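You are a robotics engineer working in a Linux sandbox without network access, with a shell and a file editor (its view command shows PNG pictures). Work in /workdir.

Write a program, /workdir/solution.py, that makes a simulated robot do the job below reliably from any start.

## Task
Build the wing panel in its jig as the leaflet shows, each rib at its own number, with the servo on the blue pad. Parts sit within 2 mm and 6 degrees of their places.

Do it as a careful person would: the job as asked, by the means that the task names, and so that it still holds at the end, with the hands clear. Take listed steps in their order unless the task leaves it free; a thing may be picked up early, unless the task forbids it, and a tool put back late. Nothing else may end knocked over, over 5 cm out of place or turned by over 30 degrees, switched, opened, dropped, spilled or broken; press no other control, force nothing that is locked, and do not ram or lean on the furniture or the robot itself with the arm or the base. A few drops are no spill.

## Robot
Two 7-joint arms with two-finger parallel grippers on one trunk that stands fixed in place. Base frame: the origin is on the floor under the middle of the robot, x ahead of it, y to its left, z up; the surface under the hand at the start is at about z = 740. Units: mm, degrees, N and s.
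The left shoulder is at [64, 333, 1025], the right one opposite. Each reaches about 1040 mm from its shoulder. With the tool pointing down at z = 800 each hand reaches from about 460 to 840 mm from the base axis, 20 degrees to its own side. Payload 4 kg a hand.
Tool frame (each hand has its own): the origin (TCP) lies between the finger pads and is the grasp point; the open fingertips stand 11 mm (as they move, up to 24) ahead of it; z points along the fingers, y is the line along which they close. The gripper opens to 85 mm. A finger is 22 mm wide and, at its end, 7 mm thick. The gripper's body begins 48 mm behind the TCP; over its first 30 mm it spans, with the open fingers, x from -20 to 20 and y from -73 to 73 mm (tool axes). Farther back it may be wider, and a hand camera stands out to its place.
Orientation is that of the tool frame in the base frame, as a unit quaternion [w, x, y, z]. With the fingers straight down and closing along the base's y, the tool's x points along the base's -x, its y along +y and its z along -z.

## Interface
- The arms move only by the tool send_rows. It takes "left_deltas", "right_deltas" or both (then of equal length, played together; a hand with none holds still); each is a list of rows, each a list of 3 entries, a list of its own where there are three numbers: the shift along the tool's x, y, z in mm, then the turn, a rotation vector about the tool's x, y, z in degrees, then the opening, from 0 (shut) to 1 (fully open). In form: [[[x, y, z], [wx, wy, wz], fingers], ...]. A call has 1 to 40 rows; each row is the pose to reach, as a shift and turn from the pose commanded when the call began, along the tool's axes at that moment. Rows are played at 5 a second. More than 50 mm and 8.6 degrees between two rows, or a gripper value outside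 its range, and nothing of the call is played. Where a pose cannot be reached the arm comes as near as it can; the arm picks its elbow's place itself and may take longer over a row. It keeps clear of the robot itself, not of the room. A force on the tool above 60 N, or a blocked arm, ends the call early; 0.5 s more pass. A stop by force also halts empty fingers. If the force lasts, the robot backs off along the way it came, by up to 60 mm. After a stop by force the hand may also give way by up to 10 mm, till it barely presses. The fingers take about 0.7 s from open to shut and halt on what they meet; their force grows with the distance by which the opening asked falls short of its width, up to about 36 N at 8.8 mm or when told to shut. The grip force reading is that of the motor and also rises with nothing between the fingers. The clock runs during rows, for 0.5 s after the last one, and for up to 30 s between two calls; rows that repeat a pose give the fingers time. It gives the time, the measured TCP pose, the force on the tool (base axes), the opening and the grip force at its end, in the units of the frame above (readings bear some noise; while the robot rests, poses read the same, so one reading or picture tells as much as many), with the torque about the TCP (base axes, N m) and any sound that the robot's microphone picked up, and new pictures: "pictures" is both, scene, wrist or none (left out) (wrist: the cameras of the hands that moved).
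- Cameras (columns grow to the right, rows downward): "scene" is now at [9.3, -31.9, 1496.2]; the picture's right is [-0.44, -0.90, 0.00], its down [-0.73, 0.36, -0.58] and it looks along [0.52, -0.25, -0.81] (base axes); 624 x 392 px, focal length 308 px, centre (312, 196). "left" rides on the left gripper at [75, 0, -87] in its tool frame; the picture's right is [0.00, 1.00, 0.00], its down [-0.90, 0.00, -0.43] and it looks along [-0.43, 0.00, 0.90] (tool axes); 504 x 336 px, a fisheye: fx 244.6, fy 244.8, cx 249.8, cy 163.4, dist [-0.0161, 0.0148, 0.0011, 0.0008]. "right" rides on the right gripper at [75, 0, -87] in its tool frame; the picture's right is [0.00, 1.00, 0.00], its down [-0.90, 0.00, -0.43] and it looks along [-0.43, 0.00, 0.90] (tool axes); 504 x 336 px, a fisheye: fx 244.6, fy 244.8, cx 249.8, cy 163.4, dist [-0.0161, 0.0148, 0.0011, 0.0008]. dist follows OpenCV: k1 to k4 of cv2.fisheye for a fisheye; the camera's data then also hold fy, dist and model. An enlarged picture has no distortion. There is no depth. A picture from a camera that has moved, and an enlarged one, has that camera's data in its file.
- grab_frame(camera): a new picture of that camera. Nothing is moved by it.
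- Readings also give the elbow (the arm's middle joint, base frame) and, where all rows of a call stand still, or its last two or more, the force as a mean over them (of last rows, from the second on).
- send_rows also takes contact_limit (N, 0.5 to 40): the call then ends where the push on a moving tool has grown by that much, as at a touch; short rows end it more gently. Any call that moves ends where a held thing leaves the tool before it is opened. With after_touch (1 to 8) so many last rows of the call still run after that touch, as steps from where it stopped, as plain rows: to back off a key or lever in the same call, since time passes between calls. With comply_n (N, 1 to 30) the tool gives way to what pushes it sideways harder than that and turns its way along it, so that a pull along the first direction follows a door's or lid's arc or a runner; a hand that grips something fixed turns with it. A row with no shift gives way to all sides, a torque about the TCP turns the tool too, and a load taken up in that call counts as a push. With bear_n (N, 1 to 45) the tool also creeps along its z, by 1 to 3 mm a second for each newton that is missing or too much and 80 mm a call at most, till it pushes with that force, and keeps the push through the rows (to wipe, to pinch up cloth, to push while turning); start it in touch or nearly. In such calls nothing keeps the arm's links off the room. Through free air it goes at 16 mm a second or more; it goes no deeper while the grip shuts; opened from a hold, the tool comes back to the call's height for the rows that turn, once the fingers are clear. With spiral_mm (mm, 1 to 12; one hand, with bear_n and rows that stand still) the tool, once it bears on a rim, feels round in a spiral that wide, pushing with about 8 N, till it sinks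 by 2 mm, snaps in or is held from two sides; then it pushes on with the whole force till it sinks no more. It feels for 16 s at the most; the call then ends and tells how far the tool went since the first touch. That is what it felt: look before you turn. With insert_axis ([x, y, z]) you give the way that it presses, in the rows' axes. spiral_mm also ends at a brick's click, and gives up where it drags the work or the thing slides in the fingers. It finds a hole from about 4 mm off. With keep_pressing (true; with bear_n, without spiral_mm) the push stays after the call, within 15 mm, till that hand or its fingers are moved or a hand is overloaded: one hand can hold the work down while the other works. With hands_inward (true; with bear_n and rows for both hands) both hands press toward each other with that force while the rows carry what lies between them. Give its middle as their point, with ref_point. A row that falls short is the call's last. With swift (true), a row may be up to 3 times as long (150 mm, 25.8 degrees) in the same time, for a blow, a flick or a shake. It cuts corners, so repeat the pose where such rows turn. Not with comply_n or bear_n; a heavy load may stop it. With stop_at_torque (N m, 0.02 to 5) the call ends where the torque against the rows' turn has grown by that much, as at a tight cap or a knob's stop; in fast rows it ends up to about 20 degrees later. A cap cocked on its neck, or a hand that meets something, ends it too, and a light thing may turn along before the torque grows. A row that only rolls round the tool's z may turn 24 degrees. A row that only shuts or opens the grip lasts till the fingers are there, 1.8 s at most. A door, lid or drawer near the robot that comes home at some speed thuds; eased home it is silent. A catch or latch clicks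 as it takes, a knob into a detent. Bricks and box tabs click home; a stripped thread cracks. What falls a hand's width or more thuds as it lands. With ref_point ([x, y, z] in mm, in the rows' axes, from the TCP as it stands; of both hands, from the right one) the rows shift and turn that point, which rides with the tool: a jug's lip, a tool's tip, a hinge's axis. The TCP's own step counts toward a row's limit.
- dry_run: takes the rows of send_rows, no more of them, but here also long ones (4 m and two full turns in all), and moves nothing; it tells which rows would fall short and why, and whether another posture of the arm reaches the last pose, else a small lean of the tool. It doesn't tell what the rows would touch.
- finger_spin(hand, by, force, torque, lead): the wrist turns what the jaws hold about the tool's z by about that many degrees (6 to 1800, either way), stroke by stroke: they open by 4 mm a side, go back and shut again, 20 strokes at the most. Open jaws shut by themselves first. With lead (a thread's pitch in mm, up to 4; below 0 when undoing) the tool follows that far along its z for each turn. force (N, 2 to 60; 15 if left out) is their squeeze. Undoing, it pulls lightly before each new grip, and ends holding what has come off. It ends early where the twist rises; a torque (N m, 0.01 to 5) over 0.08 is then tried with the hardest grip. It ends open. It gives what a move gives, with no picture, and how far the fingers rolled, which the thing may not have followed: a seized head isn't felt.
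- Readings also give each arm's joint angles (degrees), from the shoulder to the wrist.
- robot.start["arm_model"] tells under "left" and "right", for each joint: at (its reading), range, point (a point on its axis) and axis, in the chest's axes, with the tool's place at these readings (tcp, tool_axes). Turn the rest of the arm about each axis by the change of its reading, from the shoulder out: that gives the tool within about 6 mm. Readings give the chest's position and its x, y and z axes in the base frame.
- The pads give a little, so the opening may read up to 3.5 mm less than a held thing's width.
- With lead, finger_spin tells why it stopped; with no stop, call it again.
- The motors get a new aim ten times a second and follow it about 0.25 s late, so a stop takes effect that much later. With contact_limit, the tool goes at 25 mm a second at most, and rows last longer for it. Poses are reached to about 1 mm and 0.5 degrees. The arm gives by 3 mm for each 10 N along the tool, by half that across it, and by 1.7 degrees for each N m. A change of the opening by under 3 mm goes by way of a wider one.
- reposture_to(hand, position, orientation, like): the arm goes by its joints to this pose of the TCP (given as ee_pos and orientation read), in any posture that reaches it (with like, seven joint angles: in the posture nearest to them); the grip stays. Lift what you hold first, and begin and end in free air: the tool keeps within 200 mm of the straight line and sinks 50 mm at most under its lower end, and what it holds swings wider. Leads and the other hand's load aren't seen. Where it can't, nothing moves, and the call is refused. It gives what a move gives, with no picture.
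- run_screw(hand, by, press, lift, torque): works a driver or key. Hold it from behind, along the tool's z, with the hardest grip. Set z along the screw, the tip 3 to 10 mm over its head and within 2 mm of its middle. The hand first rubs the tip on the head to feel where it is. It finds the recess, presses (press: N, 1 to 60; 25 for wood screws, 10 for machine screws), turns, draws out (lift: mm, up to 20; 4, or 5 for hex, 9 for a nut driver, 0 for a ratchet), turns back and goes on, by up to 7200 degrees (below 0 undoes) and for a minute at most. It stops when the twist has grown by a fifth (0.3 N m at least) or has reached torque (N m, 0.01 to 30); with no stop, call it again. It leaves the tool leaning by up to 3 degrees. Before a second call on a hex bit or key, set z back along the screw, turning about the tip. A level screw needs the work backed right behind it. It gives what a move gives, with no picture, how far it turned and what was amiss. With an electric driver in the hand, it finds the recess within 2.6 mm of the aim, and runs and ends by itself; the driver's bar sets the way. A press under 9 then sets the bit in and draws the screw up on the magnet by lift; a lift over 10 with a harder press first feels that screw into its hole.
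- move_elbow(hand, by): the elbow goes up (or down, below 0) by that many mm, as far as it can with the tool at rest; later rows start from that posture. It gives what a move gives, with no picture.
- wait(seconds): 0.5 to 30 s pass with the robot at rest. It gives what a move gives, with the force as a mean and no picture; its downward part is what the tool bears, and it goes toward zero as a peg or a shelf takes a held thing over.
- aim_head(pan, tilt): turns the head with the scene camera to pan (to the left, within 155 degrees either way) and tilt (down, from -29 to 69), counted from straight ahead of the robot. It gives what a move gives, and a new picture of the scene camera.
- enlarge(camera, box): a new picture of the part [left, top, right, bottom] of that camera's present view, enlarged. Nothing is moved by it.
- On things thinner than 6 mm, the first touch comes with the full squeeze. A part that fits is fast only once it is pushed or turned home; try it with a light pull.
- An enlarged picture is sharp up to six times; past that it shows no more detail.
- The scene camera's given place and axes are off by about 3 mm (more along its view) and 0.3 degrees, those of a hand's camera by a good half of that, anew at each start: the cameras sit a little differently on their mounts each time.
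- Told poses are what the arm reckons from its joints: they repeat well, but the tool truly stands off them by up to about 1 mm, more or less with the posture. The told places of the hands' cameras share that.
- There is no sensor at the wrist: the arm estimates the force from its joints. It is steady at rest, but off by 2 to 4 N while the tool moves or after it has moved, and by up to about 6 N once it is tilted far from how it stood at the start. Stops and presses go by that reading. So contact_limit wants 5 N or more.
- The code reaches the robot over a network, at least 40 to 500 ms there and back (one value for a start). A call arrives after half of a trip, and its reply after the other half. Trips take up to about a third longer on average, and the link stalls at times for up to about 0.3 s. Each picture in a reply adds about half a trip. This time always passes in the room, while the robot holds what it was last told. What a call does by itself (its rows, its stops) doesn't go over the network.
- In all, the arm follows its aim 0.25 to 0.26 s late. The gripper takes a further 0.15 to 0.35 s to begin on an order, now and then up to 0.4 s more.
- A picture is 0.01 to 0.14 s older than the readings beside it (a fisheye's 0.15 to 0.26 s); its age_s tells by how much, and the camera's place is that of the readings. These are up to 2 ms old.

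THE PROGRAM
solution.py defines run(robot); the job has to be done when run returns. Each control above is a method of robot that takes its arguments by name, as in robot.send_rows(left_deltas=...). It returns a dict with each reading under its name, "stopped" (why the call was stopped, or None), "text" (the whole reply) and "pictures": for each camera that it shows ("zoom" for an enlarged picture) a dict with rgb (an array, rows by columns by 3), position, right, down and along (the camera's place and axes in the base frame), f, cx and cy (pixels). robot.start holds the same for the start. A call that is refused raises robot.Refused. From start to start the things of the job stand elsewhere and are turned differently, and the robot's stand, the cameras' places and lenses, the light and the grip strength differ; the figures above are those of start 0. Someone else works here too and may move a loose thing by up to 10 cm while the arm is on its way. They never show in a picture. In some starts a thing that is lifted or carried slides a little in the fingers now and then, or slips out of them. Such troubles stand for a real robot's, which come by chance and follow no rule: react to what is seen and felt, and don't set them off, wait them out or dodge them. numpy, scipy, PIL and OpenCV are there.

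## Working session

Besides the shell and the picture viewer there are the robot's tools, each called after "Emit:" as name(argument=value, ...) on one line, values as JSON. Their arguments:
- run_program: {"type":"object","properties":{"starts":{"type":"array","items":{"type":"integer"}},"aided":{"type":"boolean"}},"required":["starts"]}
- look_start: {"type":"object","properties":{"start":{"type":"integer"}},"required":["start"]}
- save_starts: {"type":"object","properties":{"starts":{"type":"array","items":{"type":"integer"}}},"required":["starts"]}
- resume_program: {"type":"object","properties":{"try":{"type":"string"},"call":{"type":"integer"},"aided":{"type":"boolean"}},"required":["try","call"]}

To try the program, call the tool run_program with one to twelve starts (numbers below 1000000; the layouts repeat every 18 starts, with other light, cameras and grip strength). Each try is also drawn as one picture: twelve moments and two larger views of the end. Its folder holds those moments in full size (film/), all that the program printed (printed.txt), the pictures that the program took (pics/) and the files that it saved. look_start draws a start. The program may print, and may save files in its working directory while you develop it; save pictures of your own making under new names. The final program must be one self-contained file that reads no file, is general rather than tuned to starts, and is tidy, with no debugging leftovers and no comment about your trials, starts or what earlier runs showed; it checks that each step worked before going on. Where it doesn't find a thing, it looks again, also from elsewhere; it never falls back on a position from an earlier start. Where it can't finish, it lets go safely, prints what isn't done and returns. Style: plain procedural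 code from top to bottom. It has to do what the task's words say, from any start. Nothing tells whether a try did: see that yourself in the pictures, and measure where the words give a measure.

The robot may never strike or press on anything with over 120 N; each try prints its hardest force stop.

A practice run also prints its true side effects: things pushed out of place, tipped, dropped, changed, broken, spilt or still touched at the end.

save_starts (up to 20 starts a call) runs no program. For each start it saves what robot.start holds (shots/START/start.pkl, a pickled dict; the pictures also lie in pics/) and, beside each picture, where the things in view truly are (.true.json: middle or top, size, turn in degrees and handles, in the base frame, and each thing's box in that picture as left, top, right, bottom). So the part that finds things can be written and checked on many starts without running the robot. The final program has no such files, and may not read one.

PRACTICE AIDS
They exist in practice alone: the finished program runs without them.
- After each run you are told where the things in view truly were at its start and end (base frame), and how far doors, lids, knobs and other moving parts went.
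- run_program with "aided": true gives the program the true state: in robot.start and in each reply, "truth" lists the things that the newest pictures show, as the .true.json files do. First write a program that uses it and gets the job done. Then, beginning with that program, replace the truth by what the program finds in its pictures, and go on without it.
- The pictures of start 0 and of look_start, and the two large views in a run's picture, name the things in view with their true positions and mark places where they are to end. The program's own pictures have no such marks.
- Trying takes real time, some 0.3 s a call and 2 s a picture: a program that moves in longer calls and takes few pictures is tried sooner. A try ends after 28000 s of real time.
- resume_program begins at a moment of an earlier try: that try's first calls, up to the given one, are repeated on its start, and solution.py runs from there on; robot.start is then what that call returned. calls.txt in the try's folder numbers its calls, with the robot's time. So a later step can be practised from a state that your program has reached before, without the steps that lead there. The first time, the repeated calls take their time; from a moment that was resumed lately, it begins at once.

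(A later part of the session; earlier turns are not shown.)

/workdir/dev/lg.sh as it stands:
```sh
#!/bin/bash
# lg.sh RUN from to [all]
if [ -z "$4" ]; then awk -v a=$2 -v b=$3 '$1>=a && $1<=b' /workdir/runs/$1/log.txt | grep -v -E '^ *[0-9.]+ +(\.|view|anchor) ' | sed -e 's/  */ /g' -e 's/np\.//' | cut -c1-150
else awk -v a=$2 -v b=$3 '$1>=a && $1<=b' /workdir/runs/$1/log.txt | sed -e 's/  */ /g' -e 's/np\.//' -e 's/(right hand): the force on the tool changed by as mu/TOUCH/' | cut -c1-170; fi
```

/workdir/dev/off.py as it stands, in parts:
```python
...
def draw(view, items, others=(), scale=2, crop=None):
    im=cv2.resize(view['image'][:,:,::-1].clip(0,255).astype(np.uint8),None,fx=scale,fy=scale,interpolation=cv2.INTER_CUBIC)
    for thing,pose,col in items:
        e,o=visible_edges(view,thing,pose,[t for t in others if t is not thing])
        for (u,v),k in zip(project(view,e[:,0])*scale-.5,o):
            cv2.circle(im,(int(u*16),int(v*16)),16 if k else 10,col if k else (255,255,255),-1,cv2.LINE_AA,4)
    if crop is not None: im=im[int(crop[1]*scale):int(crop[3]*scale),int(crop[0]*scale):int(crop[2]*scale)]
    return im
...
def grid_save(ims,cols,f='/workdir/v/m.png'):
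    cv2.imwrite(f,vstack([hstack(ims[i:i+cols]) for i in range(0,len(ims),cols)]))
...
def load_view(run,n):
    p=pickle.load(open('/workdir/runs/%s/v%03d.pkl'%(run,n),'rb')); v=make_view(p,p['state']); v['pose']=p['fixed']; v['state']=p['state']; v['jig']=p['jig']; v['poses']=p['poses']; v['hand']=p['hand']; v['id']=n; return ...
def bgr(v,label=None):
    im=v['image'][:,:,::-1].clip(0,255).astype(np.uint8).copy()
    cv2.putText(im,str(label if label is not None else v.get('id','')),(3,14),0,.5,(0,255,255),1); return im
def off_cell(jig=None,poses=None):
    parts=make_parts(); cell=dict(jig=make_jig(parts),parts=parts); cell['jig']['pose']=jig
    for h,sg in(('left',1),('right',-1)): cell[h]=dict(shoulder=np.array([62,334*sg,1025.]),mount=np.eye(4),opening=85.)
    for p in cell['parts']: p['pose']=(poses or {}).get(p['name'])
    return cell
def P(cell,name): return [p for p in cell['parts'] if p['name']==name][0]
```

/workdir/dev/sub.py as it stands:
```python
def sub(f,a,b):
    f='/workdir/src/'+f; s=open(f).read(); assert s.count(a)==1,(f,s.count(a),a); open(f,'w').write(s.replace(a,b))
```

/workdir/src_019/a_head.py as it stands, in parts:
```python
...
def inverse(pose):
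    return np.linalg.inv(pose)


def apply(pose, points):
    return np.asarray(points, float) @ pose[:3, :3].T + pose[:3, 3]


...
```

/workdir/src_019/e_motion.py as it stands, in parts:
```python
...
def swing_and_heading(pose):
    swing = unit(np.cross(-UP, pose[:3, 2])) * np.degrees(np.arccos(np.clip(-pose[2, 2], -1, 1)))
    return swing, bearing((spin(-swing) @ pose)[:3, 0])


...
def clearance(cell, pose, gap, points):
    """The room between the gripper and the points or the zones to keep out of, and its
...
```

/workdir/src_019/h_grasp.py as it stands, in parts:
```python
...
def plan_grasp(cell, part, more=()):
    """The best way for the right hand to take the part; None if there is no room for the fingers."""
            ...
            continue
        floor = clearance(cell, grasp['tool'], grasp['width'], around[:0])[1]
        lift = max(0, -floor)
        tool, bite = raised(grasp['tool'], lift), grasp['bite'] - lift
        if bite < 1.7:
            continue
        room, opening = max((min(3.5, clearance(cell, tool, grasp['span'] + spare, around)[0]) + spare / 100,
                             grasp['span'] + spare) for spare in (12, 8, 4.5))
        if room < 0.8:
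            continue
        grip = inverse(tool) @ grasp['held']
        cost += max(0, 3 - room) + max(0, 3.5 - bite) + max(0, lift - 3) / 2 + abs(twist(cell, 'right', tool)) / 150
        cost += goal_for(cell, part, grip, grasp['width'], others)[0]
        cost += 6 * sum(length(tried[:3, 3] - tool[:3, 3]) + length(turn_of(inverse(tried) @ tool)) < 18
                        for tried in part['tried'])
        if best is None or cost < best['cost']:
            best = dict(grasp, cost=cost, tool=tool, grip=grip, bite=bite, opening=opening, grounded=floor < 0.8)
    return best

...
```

```bash
cd /workdir && dev/lg.sh 020_start80 0 250 | tail -22; dev/lg.sh 020_start80 1535 1680 all | grep -v view | head -70
```

```text
 179.8 ends -0.00
 179.8 identify [ 114.7 -424.5 -15.5] y158.7 p0.0 r0 -> carbon spar 0.74 0.74/0.96 [ 113.6 -424.9 -15.5] y158.7 p0.0 r0
 179.8 SEARCHED carbon spar True [ 113.6 -424.9 -15.5] y158.7 p0.0 r0
 179.8 SEARCH front stringer [ 20. -393. -4.] y-0.0 p-0.0 r0
 202.1 confirm dark comb True 0.80/0.88 615 [ 19.4 -263.7 0.5] y0.1 p-0.0 r0 
 202.1 confirm red comb True 0.78/0.97 772 [ 19.4 -292.7 1.1] y0.1 p-0.2 r1 
 202.1 ends 0.00
 202.1 confirm leading edge True 0.88/0.57 353 [ 20.1 -231.5 -1.5] y0.1 p0.0 r-0 
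 202.1 ends -0.00
 202.1 confirm trailing edge True 0.84/1.00 644 [ 20.6 -328.3 -3.5] y0.1 p-0.0 r0 
 202.1 ends 0.00
 202.1 confirm carbon spar True 0.76/0.98 648 [ 113.7 -424.6 -15.5] y158.7 p0.0 r0 
 222.5 ends 0.00
 222.5 ends 0.00
 222.5 ends 0.00
 222.5 identify [ 34.6 -445.9 -16.8] y166.5 p2.7 r0 -> rear stringer 0.76 0.76/0.95 [ 46.3 -449. -17.4] y166.8 p2.5 r0
 244.7 ends -24.51
 244.7 ends 0.03
 244.7 ends 0.00
 244.7 identify [ 75.7 -447.1 -13.6] y-13.3 p-3.9 r-19 -> front stringer 0.82 0.82/1.00 [ 63.4 -444.5 -16.7] y-12.9 p-2.7 r-0
 244.7 SEARCHED front stringer True [ 63.4 -444.5 -16.7] y-12.9 p-2.7 r-0
 244.7 ===== dark comb
1535.5 . r 6 [ 1.1 -67.1 100.8] h90 s8 res [-0.3 -0.8 -0.4 0.1 0. -0. ] F [-1.7, -0.7, 2.3] gap 9.9 
1535.5 ends 0.05
1535.5 confirm carbon spar True 0.79/0.31 301 [ 0.1 0.4 28.4] y-89.8 p-0.0 r0 S
1535.5 SEAT carbon spar True [ 0.08 0.35 -0.07 0. -0.33 0.2 ] True
1535.5 ===== front stringer
1541.2 . l 18 [-199.7 810.3 313. ] h-90 s50 res [ 1.5 0.6 -1.1 0.1 -0.1 -0.3] F [0.4, -0.9, 2.0] gap 85.3 
1546.3 . r 22 [ 52.4 -396.8 95.2] h-68 s9 res [-1.3 0.1 -1.4 0.5 -0. 0.1] F [0.7, -2.5, 1.5] gap 84.8 
1547.9 . r 4 [ 54.7 -411.8 95. ] h-75 s10 res [-0.1 -0.3 -0.1 -0.3 0.2 -0.3] F [-1.4, -0.8, 0.0] gap 84.8 
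1549.2 . r 3 [ 54.7 -411.8 73. ] h-75 s10 res [ 0.2 0.1 -0.2 -0.3 0.2 -0.3] F [-2.3, -1.3, 0.1] gap 84.8 
1549.2 anchor 0.00 0
1550.9 . r 3 [ 54.8 -411.7 95. ] h-75 s10 res [-0.1 0.1 0.6 -0.2 0.1 -0.2] F [0.1, -1.4, -0.5] gap 84.8 
1553.3 . r 8 [ 63.5 -370.3 95. ] h-90 s40 res [ 0.3 -0.7 -0. -0. -0.2 -0. ] F [-3.6, -0.3, -0.3] gap 84.8 
1554.8 . r 4 [ 63.5 -370.3 44. ] h-90 s40 res [-0.4 0.3 -0.4 0.1 -0.1 -0. ] F [-2.3, 0.6, -0.4] gap 84.8 
1554.8 anchor 0.00 0
1554.8 ends 0.00
1554.8 confirm front stringer True 0.81/1.00 360 [ 63. -446. -17.] y-12.6 p-2.6 r0 
1554.8 grasp front stringer ('cost 22.7 open 16.0 w 4.0', False, array([-161.5, 0. , -3.1]), 'h-13 s3')
1557.6 . r 4 [ 63.4 -370.2 95. ] h-90 s40 res [ 0.5 0. 0.2 0.1 -0.1 -0. ] F [-2.2, -2.3, -0.5] gap 84.8 
1561.8 . r 17 [ -91.4 -411.3 95.1] h-13 s3 res [ 0.5 -0.5 -0. -0.2 0.1 0.1] F [-3.2, -3.0, 0.9] gap 15.6 
1563.1 . r 3 [ -91.5 -411.3 56.3] h-13 s3 res [-0.3 0.1 -0.2 -0.2 0.1 -0. ] F [-0.8, -2.2, 1.1] gap 15.6 
1565.0 . r 4 [ -92.4 -411. 35.3] h-13 s3 res [ 0.1 -0. 0.2 -0.2 0.1 -0. ] F [-1.3, -2.9, 1.1] gap 15.6 
1568.4 . r 13 [ -93.5 -410.8 11.3] h-13 s3 res [ 0.3 -0. -0.2 -0.1 0.2 0.1] F [-0.3, -2.6, -1.0] gap 15.6 
1574.7 . r 4 [ -93.4 -410.8 11.2] h-13 s3 res [ 0. -0. -0.4 -0.1 0. 0.1] F [-0.5, -2.5, -0.6] gap 7.5 
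1576.7 . r 4 [ -93.4 -410.8 11.1] h-13 s3 res [ 0. -0. -0.3 -0.1 0. 0. ] F [-0.7, -2.6, 0.1] gap 15.6 
1578.4 . r 5 [ -91.3 -411.2 56. ] h-13 s3 res [-0.4 -0.3 0.4 -0. 0.1 0. ] F [-0.5, -2.5, 1.4] gap 15.6 
1578.4 SETBACK in take the fingers missed it
1578.4 INSPECT
1579.8 . r 3 [ -91.4 -411.2 95.1] h-13 s3 res [ 0. -0.2 1. -0. -0. -0.1] F [-0.7, -1.7, 1.4] gap 15.6 
1583.1 . r 13 [ 14.7 0. 149.3] h-0 s12 res [-0.6 -0.6 1.3 -0. 0.1 -0. ] F [-0.2, -2.0, 1.0] gap 84.8 
1586.8 . r 6 [-67. 0.1 106.2] h-0 s40 res [ 0.1 -0.4 0.6 0.2 -0.3 0.2] F [-0.6, -2.9, 0.4] gap 84.8 
1592.3 . r 19 [ 30.1 -26.6 139. ] h-90 s10 res [-0.1 0.5 0.2 0.1 0. -0.1] F [-1.9, -3.0, -0.5] gap 84.8 
1596.5 . r 15 [ 30.4 0. 141.4] h-0 s0 res [ 0.1 -0.7 0.5 0.1 -0.1 0.1] F [-1.9, 0.5, 1.0] gap 84.8 
1600.6 . r 15 [ 30.1 26.6 139. ] h90 s10 res [ 0.2 -0.1 0.4 0.1 -0.3 -0.2] F [-2.0, -0.8, 2.2] gap 84.8 
1600.6 confirm leading edge True 0.61/0.77 543 [-46.1 -0.3 14.7] y90.0 p-0.0 r4 S
1600.6 confirm trailing edge True 0.54/0.98 611 [114.3 0.4 12.7] y81.0 p-0.0 r-2 S
1600.6 confirm rib 1 True 0.82/0.98 306 [ 43. 151.7 20.6] y-0.2 p0.3 r2 S
1600.6 confirm rib 2 True 0.84/0.99 388 [ 40. 113.9 20.9] y0.1 p0.0 r0 S
1600.6 confirm rib 3 True 0.78/0.99 377 [37. 76.3 20.3] y0.1 p-0.0 r2 S
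1600.6 confirm rib 4 True 0.72/0.95 340 [34.1 38.1 20. ] y0.2 p-0.1 r-0 S
1600.6 confirm rib 5 True 0.78/1.00 338 [31. 0. 20.] y0.1 p0.1 r0 S
1600.6 confirm rib 6 True 0.72/0.99 332 [ 28.1 -37.8 20.1] y0.1 p0.1 r1 S
1600.6 confirm rib 7 True 0.72/0.99 326 [ 25.2 -75.9 20. ] y0.2 p0.0 r-1 S
1600.6 confirm rib 8 True 0.75/1.00 307 [ 22.4 -113.7 20.6] y0.3 p0.2 r-0 S
1600.6 confirm rib 9 True 0.76/0.96 230 [ 19.5 -151.5 20.7] y0.2 p0.1 r-1 S
1600.6 confirm servo True 0.86/0.92 152 [27. 20.1 19.1] y90.0 p1.3 r1 S
1600.6 ends 0.00
1600.6 confirm carbon spar True 0.73/0.54 633 [-0.2 0.4 28.9] y-89.9 p-0.1 r-4 S
1600.6 INSPECTED unseated ['front stringer', 'rear stringer'] lost ['front stringer']
1600.6 jig now [ 620.61 -330.11 767.12] [ 0. -0.05 0.05]
1600.6 SEARCH front stringer [ 63. -446. -17.] y-12.6 p-2.6 r0
1607.2 . r 19 [ -34. -445.9 106.2] h-0 s40 res [-0.4 -0.1 0.3 -0. 0.2 0.1] F [-0.2, -1.2, 2.0] gap 84.8 
1610.8 . r 12 [ 44.7 -427.6 139.2] h-45 s10 res [-0.2 0.3 0.3 0. -0.1 -0.1] F [-2.2, -0.3, 2.5] gap 84.8 
1613.3 . r 7 [ 38. -439.3 139.2] h-15 s10 res [ 0.1 0.1 -0.1 0.1 0.2 -0.1] F [-1.3, -2.0, 1.9] gap 84.8 
1617.8 . r 17 [ 63.2 -348.9 106.2] h-90 s40 res [ 0.3 -0.1 0.4 -0. -0.2 -0. ] F [-0.8, -0.8, 1.0] gap 84.8 
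1617.8 anchor 0.00 0
1617.8 ends 0.00
1617.8 confirm rear stringer True 0.53/0.26 679 [ 46.1 -448.5 -24.2] y167.3 p2.6 r1 
1623.5 . r 4 [ 105.9 -379.9 94.9] h-90 s40 res [-0.9 -0.3 0.3 -0. -0.2 -0. ] F [-1.2, -0.2, 0.2] gap 84.8 
1625.0 . r 4 [ 105.9 -379.9 50.5] h-90 s40 res [ 0.2 0.5 -0.2 0.1 -0.2 0.2] F [-2.0, 0.1, -0.5] gap 84.8 
1625.0 anchor 0.00 0
1627.3 . r 4 [ 106. -379.7 94.9] h-90 s40 res [ 0.6 -0.4 0.6 -0. 0.1 0. ] F [-1.5, -0.6, -0.9] gap 84.8 
1631.1 . r 15 [ -18.6 -448.5 88.3] h-135 s20 res [-0.1 0. 0.2 -0.1 0.1 -0.1] F [0.1, -0.6, 3.3] gap 84.8 
1631.1 ends -0.14
1631.1 ends -4.08
1631.1 ends 0.00
1631.1 identify [ 51.2 -445.6 -16.8] y167.3 p2.7 r0 -> front stringer 0.62 0.68/1.00 [ 43.9 -444. -14.3] y167.4 p2.6 r20
1631.1 SEARCHED front stringer True [ 43.9 -444. -14.3] y167.4 p2.6 r20
1631.1 ===== front stringer
1645.2 . r 14 [ 63.2 -372.4 95. ] h-105 s40 res [ 0.1 -0. 0.2 -0. 0. -0.1] F [-2.5, -1.5, 1.0] gap 84.8 
1646.8 . r 4 [ 63.2 -372.4 46.4] h-105 s40 res [-0.2 0.1 0.1 -0. 0. -0.1] F [-1.2, -1.0, -0.6] gap 84.8 
```

```bash
cd /workdir && for r in $(ls -d runs/*_start62 runs/*_start44 runs/*_start26 runs/*_start8); do echo == $r; grep -E "SEARCHED|grasp .*stringer|PUTASIDE|confirm .*stringer|SETBACK" $r/log.txt | grep -E "stringer|SETBACK" | sed -e 's/  */ /g' | cut -c1-150 | head -16; done
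```

```text
== runs/011_start8
== runs/015_start26
 63.5 confirm front stringer False 0.27/0.00 332 None 
 63.5 confirm rear stringer False 0.36/0.20 348 None 
 198.0 SEARCHED front stringer True [ 42.8 -448. -17.3] y166.6 p2.5 r-0
 227.3 confirm front stringer True 0.84/1.00 672 [ 42.9 -447.7 -17.2] y166.7 p2.6 r0 
 246.8 SEARCHED rear stringer True [ 41.7 -447.1 -17.2] y167.1 p2.6 r90
1092.1 confirm front stringer True 0.94/0.60 266 [ 42.3 -448.9 -17.4] y166.8 p2.5 r0 
1092.1 grasp front stringer ('cost 1.7 open 16.0 w 4.0', True, array([19.1, -0. , -0.3]), 'h-13 s6')
1117.7 SETBACK in take the fingers missed it
1163.6 confirm rear stringer True 0.55/1.00 672 [ 42.5 -449.4 -18.9] y166.6 p3.6 r86 
1176.5 SEARCHED front stringer True [ 16.5 -443.6 -16.5] y166.4 p2.8 r90
1197.7 confirm front stringer True 0.61/0.90 293 [ 17.9 -444.1 -15.2] y166.5 p2.3 r90 
1197.7 grasp front stringer ('cost 1.7 open 16.0 w 4.0', True, array([19. , -2.5, 0. ]), 'h-13 s6')
1221.8 SETBACK in take the fingers missed it
1267.4 confirm rear stringer True 0.60/0.98 673 [ 42.6 -450.3 -17.6] y166.2 p2.5 r90 
1285.4 SEARCHED front stringer True [ 63.1 -450.9 -15.7] y166.4 p2.2 r8
1306.1 confirm front stringer True 0.75/0.99 321 [ 63.7 -451.8 -15.1] y166.3 p2.2 r15 
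== runs/016_start44
 62.9 confirm front stringer False 0.38/0.00 332 None 
 62.9 confirm rear stringer False 0.40/0.19 348 None 
 192.2 SEARCHED front stringer True [ 65.2 -444.4 -16.7] y-13.2 p-2.7 r-0
 225.0 confirm front stringer True 0.80/0.99 675 [ 65.1 -444.5 -16.7] y-13.1 p-2.7 r-0 
 243.8 SEARCHED rear stringer True [ 42. -447.9 -17.3] y-13.4 p-2.5 r-0
 963.4 SETBACK in pick it has moved
1164.0 confirm front stringer True 0.82/0.99 360 [ 64.7 -446.2 -17. ] y-12.6 p-2.6 r-0 
1164.0 grasp front stringer ('cost 11.2 open 16.0 w 4.0', True, array([18.6, -0. , 6. ]), 'h-13 s31')
1186.2 SETBACK in take the fingers missed it
1225.9 confirm rear stringer True 0.73/0.99 669 [ 41.7 -449.5 -14.5] y-13.8 p-2.5 r-2 
1235.9 SEARCHED front stringer True [ 66.3 -446.1 -17. ] y-12.0 p-2.6 r0
1255.4 confirm front stringer True 0.81/0.99 343 [ 66.2 -446.4 -17. ] y-12.1 p-2.6 r-0 
1255.4 grasp front stringer ('cost 21.5 open 16.0 w 4.0', False, array([-133. , -0. , -3.1]), 'h-12 s3')
1285.7 PUTASIDE front stringer [ 40. -520. -25.] y-0.0 p0.0 r0
1297.6 confirm front stringer True 0.87/0.99 360 [ 40. -519.2 -25. ] y0.3 p0.0 r0 
1297.6 grasp front stringer ('cost 3.4 open 16.0 w 4.0', True, array([-19. , 0. , 1.2]), 'h0 s16')
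== runs/017_start62
 65.3 confirm front stringer False 0.29/0.00 332 None 
 65.3 confirm rear stringer False 0.37/0.18 348 None 
 243.7 SEARCHED front stringer True [ 62.4 -444.6 -16.7] y-12.9 p-2.7 r90
1111.9 confirm front stringer True 0.77/1.00 348 [ 62.1 -445.8 -16.8] y-12.6 p-2.7 r90 
1111.9 grasp front stringer ('cost 5.5 open 16.0 w 4.0', False, array([-95. , -3.1, 0. ]), 'h-12 s3')
1152.2 confirm front stringer True 0.88/0.91 293 [-22.8 -0.4 25.8] y90.0 p0.1 r88 S
1171.9 confirm rear stringer True 0.52/0.75 360 [ 42.4 -449.9 -13.6] y-14.9 p-1.1 r89 
1171.9 grasp rear stringer ('cost 1.9 open 16.0 w 4.0', True, array([-19. , -3.1, -0. ]), 'h-15 s7')
1220.5 confirm rear stringer True 0.88/0.81 301 [24.7 0.1 27.8] y90.0 p-0.1 r87 S
1246.2 confirm front stringer True 0.82/0.98 614 [-22.2 -0.4 26.7] y89.9 p0.1 r91 S
1246.2 confirm rear stringer True 0.81/0.96 622 [24.5 0.1 28.7] y90.0 p0.0 r86 S
```

```bash
cd /workdir && dev/lg.sh 020_start80 1468 1566 all | grep -E "view|grasp|confirm"; cat dev/show.py; cat dev/off.py
```

```text
1468.9 view 291 right 
1468.9 view 292 left zoom
1468.9 confirm servo True 0.82/1.00 69 [27.1 19.9 18.5] y90.1 p-0.7 r-0 S
1483.7 view 293 right 
1494.0 view 294 right 
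1494.0 confirm carbon spar True 0.84/1.00 315 [ 113.5 -425.3 -15.5] y158.7 p0.0 r0 
1494.0 grasp carbon spar ('cost 3.1 open 17.0 w 5.0', True, array([57. , -0. , -0.9]), 'h-21 s8')
1501.3 view 295 right 
1523.3 view 296 left 
1523.3 view 297 right 
1523.3 view 298 left zoom
1523.3 view 299 left zoom
1526.3 view 300 right 
1526.3 view 301 left zoom
1526.3 view 302 left zoom
1530.7 view 303 right 
1530.7 view 304 left zoom
1530.7 view 305 left zoom
1535.5 view 306 right 
1535.5 view 307 left zoom
1535.5 view 308 left zoom
1535.5 confirm carbon spar True 0.79/0.31 301 [ 0.1 0.4 28.4] y-89.8 p-0.0 r0 S
1549.2 view 309 right 
1554.8 view 310 right 
1554.8 confirm front stringer True 0.81/1.00 360 [ 63. -446. -17.] y-12.6 p-2.6 r0 
1554.8 grasp front stringer ('cost 22.7 open 16.0 w 4.0', False, array([-161.5, 0. , -3.1]), 'h-13 s3')
1563.1 view 311 right 
exec(open('/workdir/dev/off.py').read())
run,cols=sys.argv[1],int(sys.argv[2]); ns=[]
for a in sys.argv[3:]:
    ns+= list(range(int(a.split('-')[0]),int(a.split('-')[1])+1)) if '-' in a else [int(a)]
grid_save([bgr(load_view(run,n)) for n in ns],cols)
import sys, glob, pickle, json, time
sys.path.insert(0,'/workdir/dev')
for f in sorted(glob.glob('/workdir/src/[a-z]_*.py')): exec(compile(open(f).read(), f, 'exec'))
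from tools import hstack, vstack
np.set_printoptions(precision=2, suppress=True, linewidth=200)
def lv(f):
    p=pickle.load(open(f+'.pkl','rb')); v=make_view(p,p['state']); v['state']=p['state']; v['name']=f; return v
def draw(view, items, others=(), scale=2, crop=None):
    im=cv2.resize(view['image'][:,:,::-1].clip(0,255).astype(np.uint8),None,fx=scale,fy=scale,interpolation=cv2.INTER_CUBIC)
    for thing,pose,col in items:
        e,o=visible_edges(view,thing,pose,[t for t in others if t is not thing])
        for (u,v),k in zip(project(view,e[:,0])*scale-.5,o):
            cv2.circle(im,(int(u*16),int(v*16)),16 if k else 10,col if k else (255,255,255),-1,cv2.LINE_AA,4)
    if crop is not None: im=im[int(crop[1]*scale):int(crop[3]*scale),int(crop[0]*scale):int(crop[2]*scale)]
    return im
def draw_hands(view,scale=2):
    im=cv2.resize(view['image'][:,:,::-1].clip(0,255).astype(np.uint8),None,fx=scale,fy=scale,interpolation=cv2.INTER_CUBIC)
    im=np.clip(im*1.6,0,255).astype(np.uint8)
    for h in view['hands']:
        for s in h['solids']:
            P=apply(h['pose'],edge_points(s,1.0)[:,0]); P=P[(P-view['pose'][:3,3])@view['pose'][:3,2]>5]
            for u,v in project(view,P)*scale:
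                if 0<u<2000 and 0<v<2000: cv2.circle(im,(int(u),int(v)),1,(0,255,0),-1)
    return im
def ortho(view,T,ur,vr,res,axes=(0,2),w=0,grid=5,lab=10,gain=1.0):
    us=np.arange(ur[0],ur[1],1/res); vs=np.arange(vr[1],vr[0],-1/res)
    P=np.zeros((len(vs),len(us),3))+w; P[...,axes[0]]=us[None]; P[...,axes[1]]=vs[:,None]
    im=cv2.remap(view['image'],(project(view,apply(T,P))-.5).astype(np.float32),None,cv2.INTER_CUBIC)
    out=np.clip(im[:,:,::-1]*gain,0,255).astype(np.uint8).copy()
    if grid:
        for u in np.arange(np.ceil(ur[0]/grid)*grid,ur[1],grid):
            for v in np.arange(np.ceil(vr[0]/grid)*grid,vr[1],grid):
                cv2.drawMarker(out,(int(round((u-ur[0])*res)),int(round((vr[1]-v)*res))),(255,255,0),cv2.MARKER_CROSS,3,1)
        for u in np.arange(np.ceil(ur[0]/lab)*lab,ur[1],lab): cv2.putText(out,'%d'%u,(int((u-ur[0])*res)-8,11),0,.4,(255,0,0),1)
        for v in np.arange(np.ceil(vr[0]/lab)*lab,vr[1],lab): cv2.putText(out,'%d'%v,(0,int((vr[1]-v)*res)+4),0,.4,(255,0,0),1)
    return out
def grid_save(ims,cols,f='/workdir/v/m.png'):
    cv2.imwrite(f,vstack([hstack(ims[i:i+cols]) for i in range(0,len(ims),cols)]))
def diff(A,B):
    D=inverse(B)@A; return np.r_[A[:3,3]-B[:3,3],B[:3,:3]@turn_of(D)]
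def load_view(run,n):
    p=pickle.load(open('/workdir/runs/%s/v%03d.pkl'%(run,n),'rb')); v=make_view(p,p['state']); v['pose']=p['fixed']; v['state']=p['state']; v['jig']=p['jig']; v['poses']=p['poses']; v['hand']=p['hand']; v['id']=n; return v
def bgr(v,label=None):
    im=v['image'][:,:,::-1].clip(0,255).astype(np.uint8).copy()
    cv2.putText(im,str(label if label is not None else v.get('id','')),(3,14),0,.5,(0,255,255),1); return im
def off_cell(jig=None,poses=None):
    parts=make_parts(); cell=dict(jig=make_jig(parts),parts=parts); cell['jig']['pose']=jig
    for h,sg in(('left',1),('right',-1)): cell[h]=dict(shoulder=np.array([62,334*sg,1025.]),mount=np.eye(4),opening=85.)
    for p in cell['parts']: p['pose']=(poses or {}).get(p['name'])
    return cell
def P(cell,name): return [p for p in cell['parts'] if p['name']==name][0]
```

```bash
cd /workdir && cat > dev/t_l8.py <<'E'
exec(open('/workdir/dev/off.py').read())
run=sys.argv[1]; ims=[]
for n in map(int,sys.argv[2:]):
    v=load_view(run,n); cell=off_cell(v['jig'],v['poses'])
    items=[(P(cell,k),P(cell,k)['pose'],c) for k,c in(('front stringer',(0,0,255)),('rear stringer',(255,0,0))) if P(cell,k)['pose'] is not None]
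    ims+=[draw(v,[],scale=1.5),draw(v,items,scale=1.5)]
grid_save(ims,2)
E
python3 dev/t_l8.py 020_start80 309 310 311
```

```text
(no output)
```

View /workdir/v/m.png

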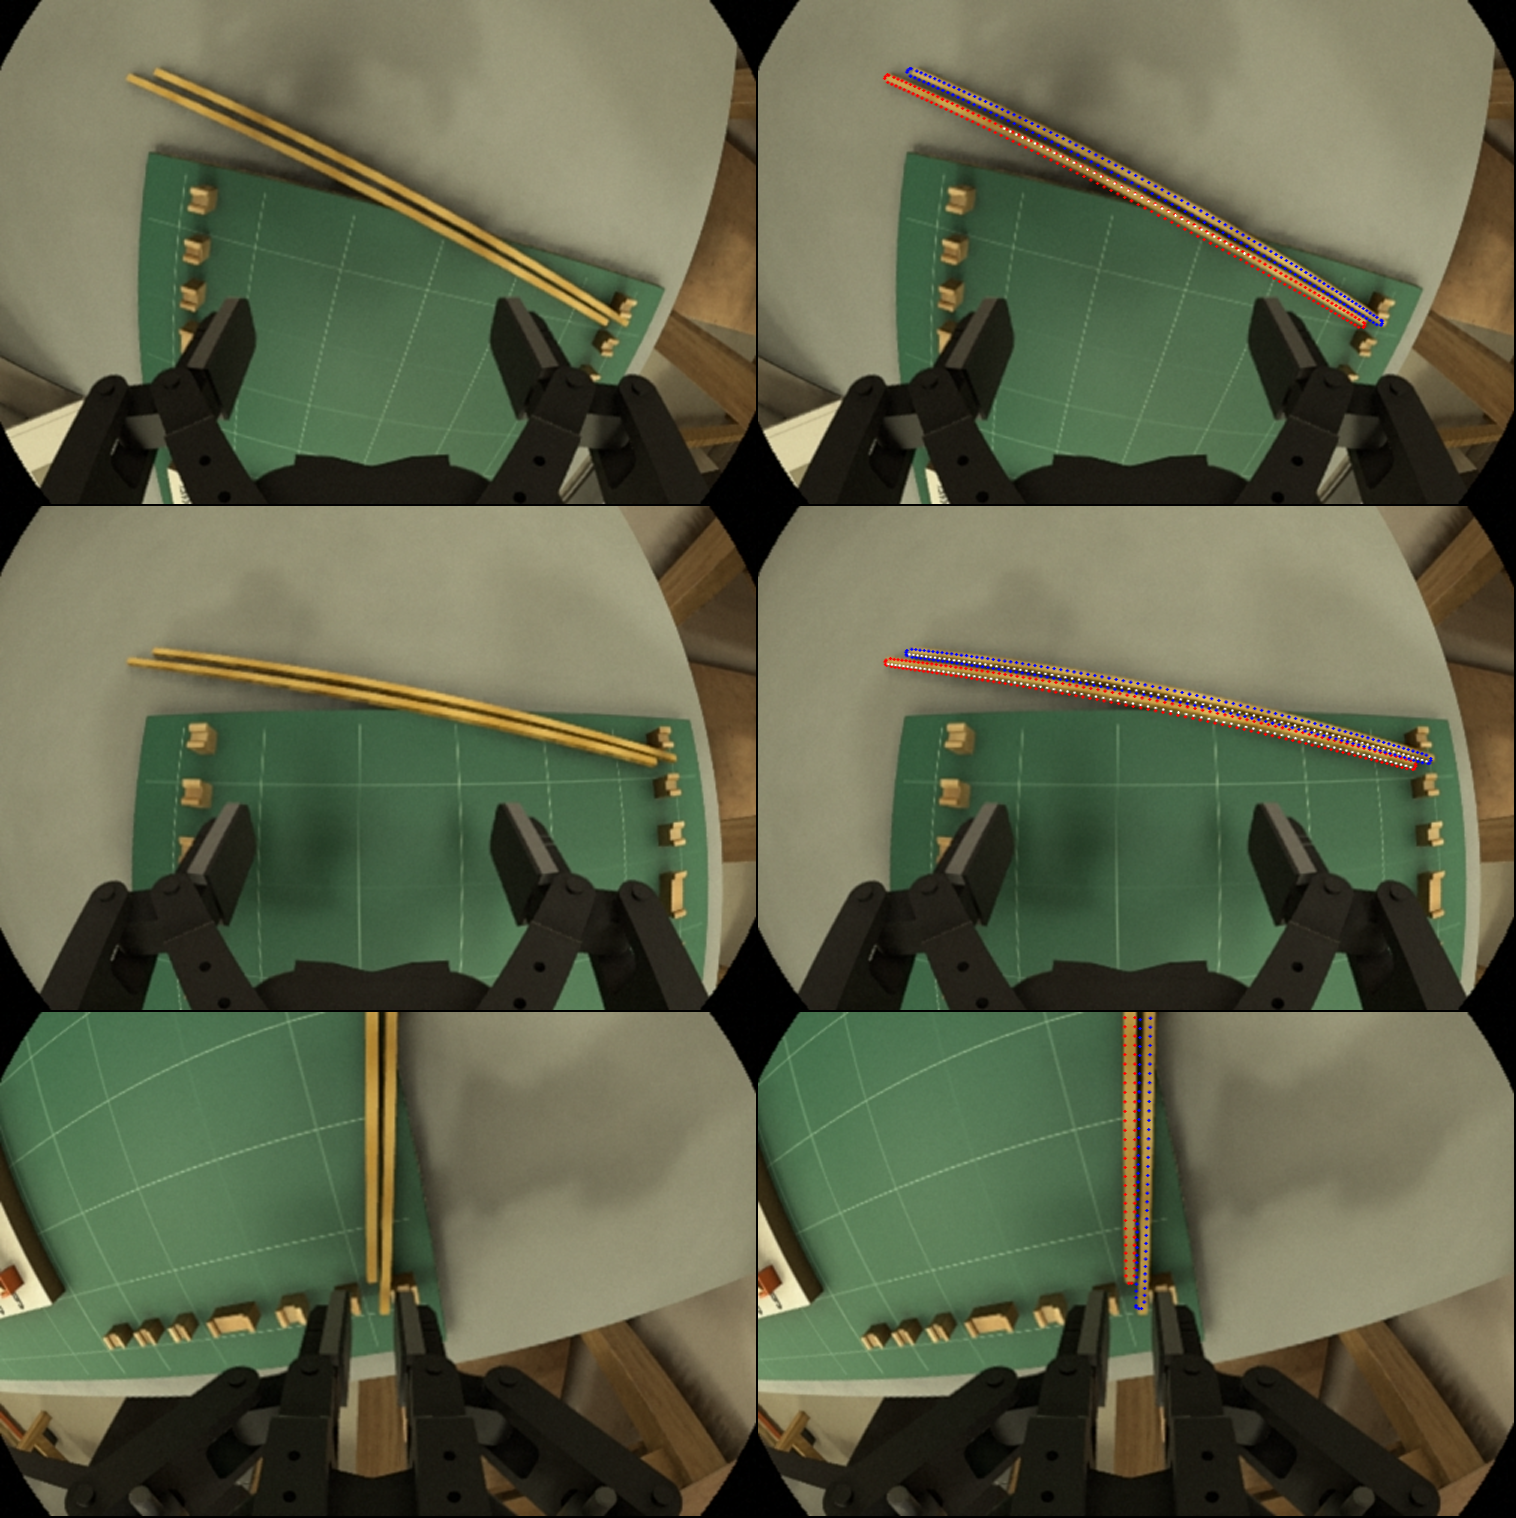

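```bash
cd /workdir && grep -n -E "=====|SEARCH|SETBACK|INJECT|PUTASIDE|TURN|identify|grasp|held|LAYDOWN" runs/020_start79/log.txt | sed -e 's/  */ /g' | cut -c1-165 | sed -n '12,70p'
```

```text
154: 244.5 ===== red comb
164: 260.4 grasp red comb ('cost 0.7 open 15.0 w 3.0', False, array([-9.5, 0. , -5.6]), 'h0 s0')
174: 279.9 INJECT red comb [ 44. -72.9 39.5] y67.5 p-0.0 r-0
177: 283.8 SETBACK in check_hold it slipped out of the fingers
193: 304.0 SEARCH red comb [ 43. -73.3 40.2] y67.6 p0.2 r0
212: 341.6 identify [ 54.9 -77.3 1.5] y-110.0 p-0.0 r-90 -> red comb 0.85 0.92/1.00 [ 54.8 -77.2 3.3] y-110.0 p0.6 r-90
213: 341.6 SEARCHED red comb True [ 54.8 -77.2 3.3] y-110.0 p0.6 r-90
214: 341.6 ===== red comb
222: 368.4 grasp red comb ('cost 15.8 open 21.2 w 9.0', True, array([ 0., 3., -0.]), 'h70 s1')
229: 396.2 TURN red comb
236: 405.7 held 0.79 175 err [-30.72 214.8 132.28 23.44 87.76 23.11] tip [-0.3 3. -0.1] chg 0.8
246: 424.4 held 0.83 297 err [-30.27 214.55 132.42 29.73 -0.22 -0.13] tip [-154.2 -0.2 -0.2] chg 1.4
247: 424.4 grasp red comb ('cost 1.1 open 15.0 w 3.0', False, array([ 9.5, -0. , -5.6]), 'h90 s30')
256: 440.9 TURNED red comb
264: 449.1 held 0.89 285 err [-0.15 0.38 23.98 -0.17 -0.14 -0.03] tip [ 9.9 0.3 -5.2] chg 1.3
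269: 452.1 held 0.89 261 err [-0.09 0.42 10.79 -0.15 -0.37 0.02] tip [ 9.8 0.1 -5.8] chg 0.7
274: 454.6 held 0.89 264 err [ 0.01 0.44 9.64 0.12 -0.06 0.05] tip [ 9.9 0.2 -5.5] chg 0.5
279: 458.8 held 0.88 246 err [ 0.31 0.11 0.08 0.03 -0.23 0.1 ] tip [10. 0.2 -5.5] chg 0.3
288: 463.4 ===== leading edge
299: 480.6 grasp leading edge ('cost 0.4 open 20.0 w 8.0', False, array([-0. , 0. , -6.7]), 'h0 s0')
309: 498.4 INJECT leading edge [ 9.1 -193.7 39.8] y15.2 p0.1 r0
312: 502.1 SETBACK in check_hold it slipped out of the fingers
329: 521.6 SEARCH leading edge [ 9.2 -194.1 40. ] y15.0 p0.0 r0
351: 556.0 identify [ 7.2 -194.9 11.9] y15.5 p5.5 r2 -> leading edge 0.70 0.82/0.90 [ 7.9 -196.7 9.9] y15.5 p5.5 r-118
352: 556.0 SEARCHED leading edge True [ 7.9 -196.7 9.9] y15.5 p5.5 r-118
353: 556.0 ===== leading edge
362: 577.8 grasp leading edge ('cost 18.1 open 18.3 w 9.0', False, array([19. , 6.9, -0. ]), 'h15 s15')
370: 595.2 TURN leading edge
377: 605.2 held 0.84 128 err [ 66.46 214.51 134.88 -110.49 29.4 -111.13] tip [18.8 6.8 -0. ] chg 1.3
388: 623.6 held 0.76 212 err [ 67.68 198.02 125.83 -0.69 -45.48 173.87] tip [-173.2 -0.1 0.4] chg 18.7
389: 623.6 grasp leading edge ('cost 0.9 open 20.0 w 8.0', False, array([ 0. , 0. , -6.7]), 'h-90 s29')
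398: 640.9 TURNED leading edge
407: 653.7 held 0.59 169 err [ 0.24 1.54 24.8 0.01 0.52 0.16] tip [-1.4 -0.2 -6.9] chg 1.6
412: 656.7 held 0.62 165 err [-0.23 0.02 9.04 0.49 -0.49 0.04] tip [-1.1 -0.6 -7. ] chg 1.2
417: 659.1 held 0.63 165 err [-0.31 -0.45 8.96 0.16 -0.52 0.06] tip [-0.7 -0.5 -7.1] chg 0.5
422: 663.0 held 0.77 154 err [ 1.05 -0.22 -3.69 -1.99 -0.54 0.15] tip [-0.5 -0. -6.4] chg 4.7
431: 668.5 ===== leading edge
440: 682.8 grasp leading edge ('cost 0.8 open 20.0 w 8.0', False, array([-0. , 0. , -6.7]), 'h90 s3')
455: 704.2 held 0.58 171 err [ 0.29 1.81 25.23 -0.32 0.52 0.05] tip [-1.6 -0.3 -6. ] chg 2.3
460: 707.2 held 0.62 168 err [-0.67 0.72 9.15 0.43 -0.09 -0.17] tip [-1.8 -0.4 -6.2] chg 1.4
465: 709.6 held 0.62 168 err [ 0.2 -0.14 9.05 0.01 -0.25 -0.16] tip [-1.8 -0.2 -6.1] chg 0.4
470: 713.5 held 0.76 154 err [ 0.98 -0.42 -3.85 -1.89 -0.68 0.05] tip [-1.6 -0.1 -5.1] chg 5.1
479: 718.6 ===== leading edge
488: 732.9 grasp leading edge ('cost 1.4 open 20.1 w 8.0', False, array([19. , -0. , -6.7]), 'h90 s2')
503: 755.0 held 0.55 162 err [-0.11 1.8 24.57 -0.5 0.85 -0.04] tip [17.2 -0.2 -5.7] chg 2.8
508: 758.0 held 0.58 158 err [-0.77 0.24 9.63 0.29 -0.17 -0.1 ] tip [16.9 -0.3 -6.5] chg 1.7
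513: 760.5 held 0.59 158 err [ 0.1 -0.42 8.76 -0.13 -0.24 -0.07] tip [17. -0.2 -6.4] chg 0.4
518: 764.3 held 0.76 144 err [ 0.65 -0.12 -4.18 -1.86 -0.47 -0.02] tip [17.3 0.3 -5.1] chg 5.4
527: 769.5 ===== leading edge
536: 783.9 grasp leading edge ('cost 1.5 open 20.1 w 8.0', False, array([-19. , 0. , -6.7]), 'h90 s3')
551: 806.1 held 0.56 179 err [ 0.15 2.31 25.13 -0.52 0.51 0.34] tip [-21.3 -0.1 -6.5] chg 3.1
556: 809.1 held 0.62 177 err [-0.97 -0.8 8.93 0.29 -0.22 -0.35] tip [-20.8 -0.5 -6.6] chg 1.6
561: 811.6 held 0.62 175 err [ 0.28 -0.9 8.58 -0.16 -0.08 0.13] tip [-20.5 -0.1 -6.2] chg 0.7
566: 814.0 held 0.64 178 err [-0.06 2.01 8.38 -0.23 -0.33 0.13] tip [-22. -0.2 -6.1] chg 1.6
571: 818.1 held 0.71 163 err [ 0.26 -1.41 -3.49 -1.79 -0.05 0.34] tip [-20.9 0.1 -5.1] chg 5.6
580: 823.0 ===== leading edge
589: 837.5 grasp leading edge ('cost 1.7 open 20.1 w 8.0', False, array([ 0. , 0. , -6.7]), 'h-90 s3')
604: 860.1 held 0.54 170 err [-0.61 2.57 25.6 -0.22 0.65 0.37] tip [-2.6 -0.7 -7.1] chg 3.0
609: 863.1 held 0.59 168 err [ 0.01 -1.36 8.68 0.23 -0.26 -0.38] tip [-1.4 -0.2 -6.9] chg 2.0
```

```bash
cd /workdir && for s in 82 83; do echo == $s; awk '/===== servo/{f=1} f' runs/020_start$s/log.txt | grep -E "=====|SEARCH|SETBACK|INJECT|PUTASIDE|TURN|identify|grasp|held|LAYDOWN|confirm servo" | sed -e 's/  */ /g' | cut -c1-165 | head -14; done
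```

```text
== 82
1107.3 ===== servo
1125.9 confirm servo True 0.77/1.00 119 [-163.7 147.1 -12.8] y90.0 p-0.1 r-20 
1125.9 grasp servo ('cost 2.9 open 28.3 w 16.2', False, array([-0. , -0. , -0.5]), 'h90 s20')
1146.8 INJECT servo [-78.3 19. 48.9] y0.1 p0.1 r-0
1150.3 SETBACK in check_hold it slipped out of the fingers
1168.6 SEARCH servo [-77.8 19.4 49. ] y-0.2 p-0.1 r-0
1283.0 identify [29.9 19.8 16.9] y35.0 p22.4 r39 -> servo 0.30 0.55/0.00 [30.1 21.9 13.9] y92.9 p-16.3 r-9
1322.8 identify [23.5 17.7 18.7] y0.4 p-8.8 r-1 -> servo 0.30 0.55/0.00 [21.3 19.9 14.7] y90.2 p-2.1 r-0
1362.6 identify [28.1 16.4 16.2] y82.5 p13.3 r-25 -> servo 0.30 0.55/0.00 [26.8 19.4 15. ] y90.2 p-0.6 r-0
1535.6 SEARCHED servo False None
1535.6 SEARCH servo [-77.8 19.4 49. ] y-0.2 p-0.1 r-0
1657.2 identify [26.7 17.6 15.6] y-0.1 p24.1 r3 -> servo 0.28 0.52/0.00 [34.4 20.4 12.7] y89.2 p-3.7 r13
1694.0 identify [33.8 16.9 16.5] y102.0 p7.7 r16 -> servo 0.28 0.52/0.00 [31.4 19. 14.5] y89.7 p0.1 r-1
1733.4 identify [33.3 16.7 15.5] y-0.2 p3.5 r2 -> servo 0.29 0.54/0.00 [31.4 19.2 14.8] y89.5 p-1.0 r-2
== 83
 964.0 ===== servo
 978.5 confirm servo True 0.92/1.00 124 [-129.5 99.8 -7. ] y0.1 p-0.0 r-0 
 978.5 grasp servo ('cost 1.0 open 28.2 w 16.2', False, array([-0. , -0. , -0.5]), 'h0 s0')
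 995.1 INJECT servo [-85.6 19. 48.7] y-0.0 p-0.0 r0
 999.0 SETBACK in check_hold it slipped out of the fingers
1018.0 SEARCH servo [-85.2 19.2 48.4] y-0.1 p-0.1 r0
1122.4 identify [23.9 22.5 17.8] y136.3 p33.9 r-59 -> servo 0.36 0.65/0.00 [20.8 19.4 15.3] y89.8 p0.5 r-2
1159.3 identify [23.6 18.6 23.3] y-1.6 p2.0 r-3 -> servo 0.25 0.47/0.00 [18.5 20.1 14.2] y88.9 p-1.8 r-9
1197.7 identify [33.1 19.7 18.9] y2.0 p9.7 r-11 -> servo 0.33 0.60/0.00 [33.7 16. 15.7] y92.2 p16.3 r15
1236.3 identify [32.9 20.7 19.5] y0.2 p5.3 r7 -> servo 0.27 0.52/0.00 [30.5 34. 22.1] y105.1 p-58.3 r13
1300.9 identify [37.9 20.9 18.8] y1.8 p-2.9 r11 -> servo 0.29 0.54/0.00 [31.4 13.8 16.1] y89.3 p-0.3 r-2
1367.7 identify [231.9 445.2 45. ] y135.9 p20.2 r-54 -> servo 0.26 0.32/0.59 [226.6 446.3 43.9] y55.1 p-64.9 r-34
1404.7 identify [208.7 449.7 41. ] y98.7 p26.2 r46 -> servo 0.27 0.33/0.58 [207.8 456.9 36.7] y88.9 p-9.5 r-44
1440.5 identify [209.5 450.4 42.7] y4.3 p-26.6 r40 -> servo 0.37 0.42/0.69 [212.4 450.5 41.1] y88.0 p-10.9 r-5
```

```bash
cd /workdir && dev/lg.sh 020_start82 1150 1200 all | grep view | head -12; dev/lg.sh 020_start83 999 1050 all | grep view | head -12;  dev/lg.sh 020_start79 604 655 all | grep -E "view|ends|held"
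```

```text
1153.3 view 251 right 
1156.2 view 252 right 
1160.6 view 253 right 
1164.6 view 254 right 
1168.6 view 255 right 
1174.0 view 256 right 
1183.1 view 257 right 
1187.1 view 258 right 
1191.1 view 259 right 
1001.8 view 249 right 
1006.3 view 250 right 
1010.4 view 251 right 
1014.2 view 252 right 
1018.0 view 253 right 
1022.9 view 254 right 
1026.7 view 255 right 
1031.3 view 256 right 
1035.3 view 257 right 
1040.7 view 258 right 
1043.5 view 259 right 
1048.1 view 260 right 
 605.2 view 100 left 
 605.2 view 101 right 
 605.2 ends 0.00
 605.2 held 0.84 128 err [ 66.46 214.51 134.88 -110.49 29.4 -111.13] tip [18.8 6.8 -0. ] chg 1.3
 623.6 view 102 left 
 623.6 view 103 right 
 623.6 ends 18.41
 623.6 held 0.76 212 err [ 67.68 198.02 125.83 -0.69 -45.48 173.87] tip [-173.2 -0.1 0.4] chg 18.7
 626.2 view 104 right 
 653.7 view 105 left 
 653.7 view 106 right 
 653.7 view 107 left zoom
 653.7 view 108 left zoom
 653.7 held 0.59 169 err [ 0.24 1.54 24.8 0.01 0.52 0.16] tip [-1.4 -0.2 -6.9] chg 1.6
```

```bash
cd /workdir && cat > dev/show2.py <<'E'
exec(open('/workdir/dev/off.py').read())
cols=int(sys.argv[1]); ims=[]
for a in sys.argv[2:]:
    run,ns=a.split(':')
    for n in ns.split(','): ims.append(bgr(load_view(run,int(n)),run[-2:]+':'+n))
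grid_save(ims,cols)
E
python3 dev/show2.py 3 020_start82:256,257,259 020_start83:254,255,257 020_start79:102,103,108
```

```text
(no output)
```

View /workdir/v/m.png

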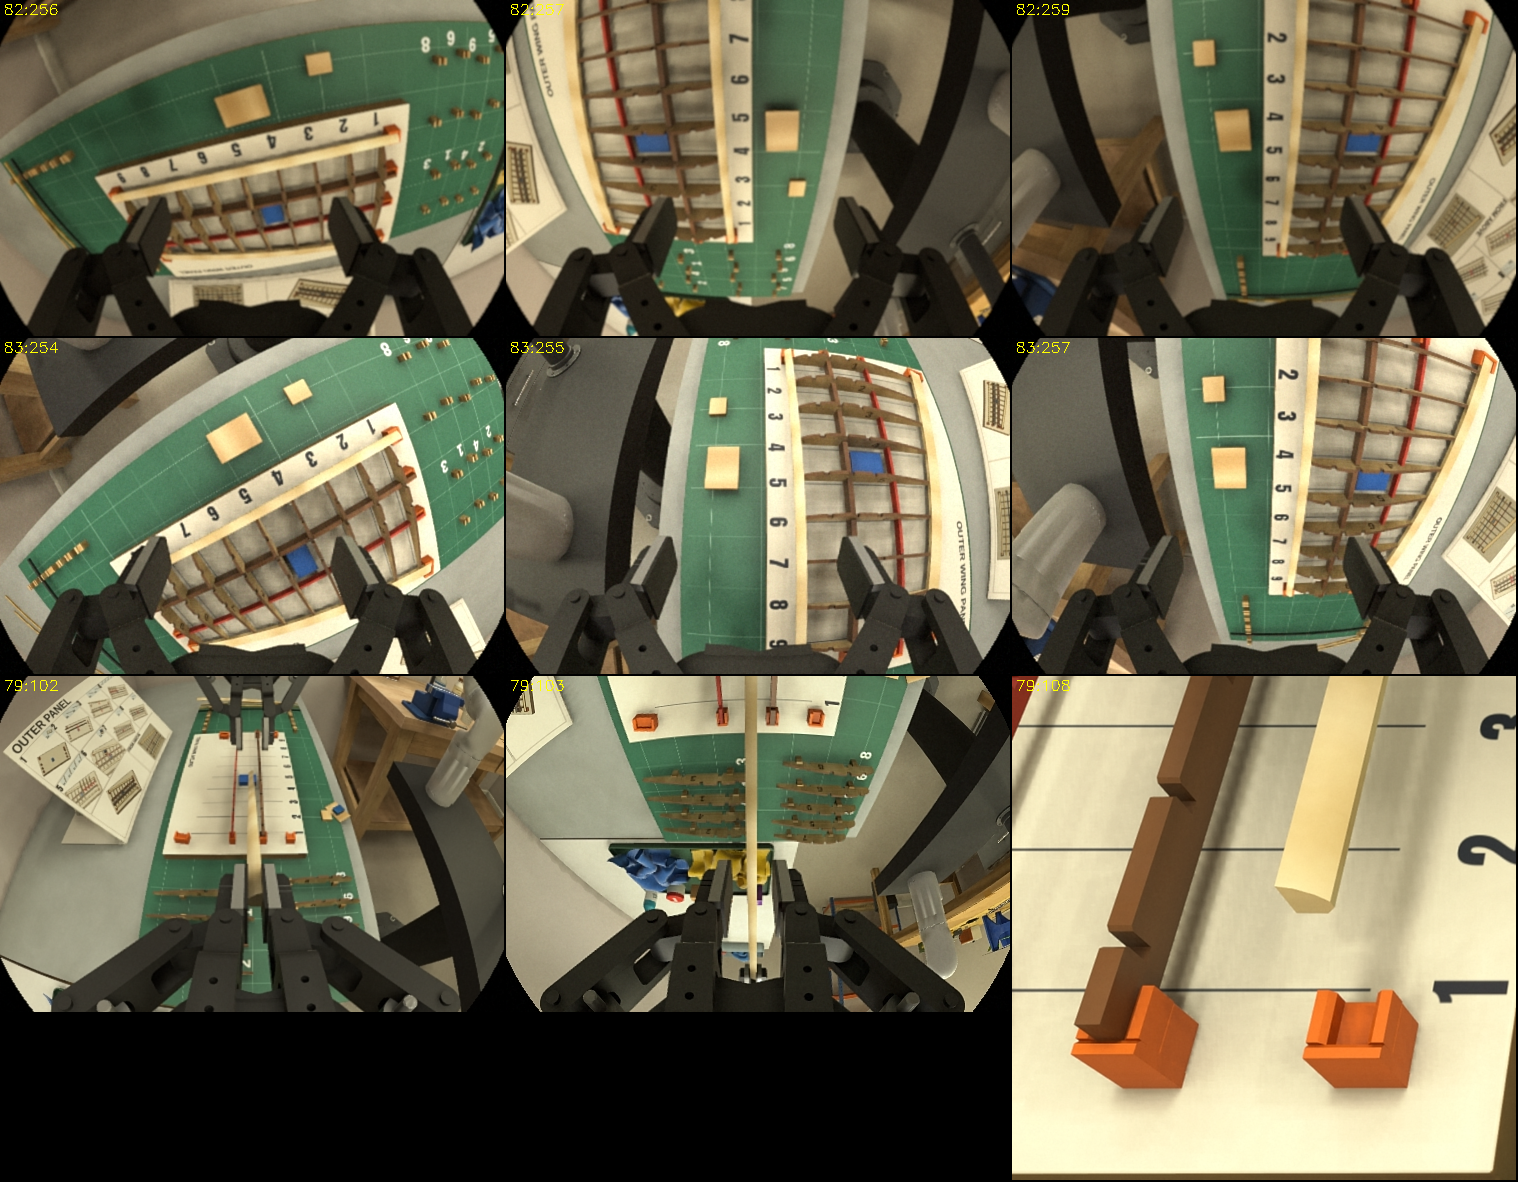

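```bash
cd /workdir && cat dev/sub.py && python3 - <<'E'
exec(open('/workdir/dev/sub.py').read())
sub('h_grasp.py',"""        if room < 0.8:
            continue
        grip""","""        if room < 0.8 or clearance(cell, tool, grasp['width'], others)[0] < 0.3:
            continue
        grip""")
E
cat > dev/t_l8b.py <<'E'
exec(open('/workdir/dev/off.py').read())
v=load_view('020_start80',311); cell=off_cell(v['jig'],v['poses'])
for k in('front stringer','rear stringer'):
    p=P(cell,k); t=time.time(); g=plan_grasp(cell,p)
    print(k, g and (g['cost'],g['opening'],apply(inverse(g['grip']),[0,0,24]),swing_and_heading(g['tool']),g['bite']),time.time()-t)
E
python3 dev/t_l8b.py
```

```text
def sub(f,a,b):
    f='/workdir/src/'+f; s=open(f).read(); assert s.count(a)==1,(f,s.count(a),a); open(f,'w').write(s.replace(a,b))
front stringer (np.float64(27.639385957359508), np.float64(17.656854115268594), array([-161.63,   -1.95,    1.96]), (array([-43.48,  11.8 ,   0.  ]), np.float64(-11.52925052837505)), np.float64(1.993894435579481)) 0.77762770652771
rear stringer None 0.744814395904541
```

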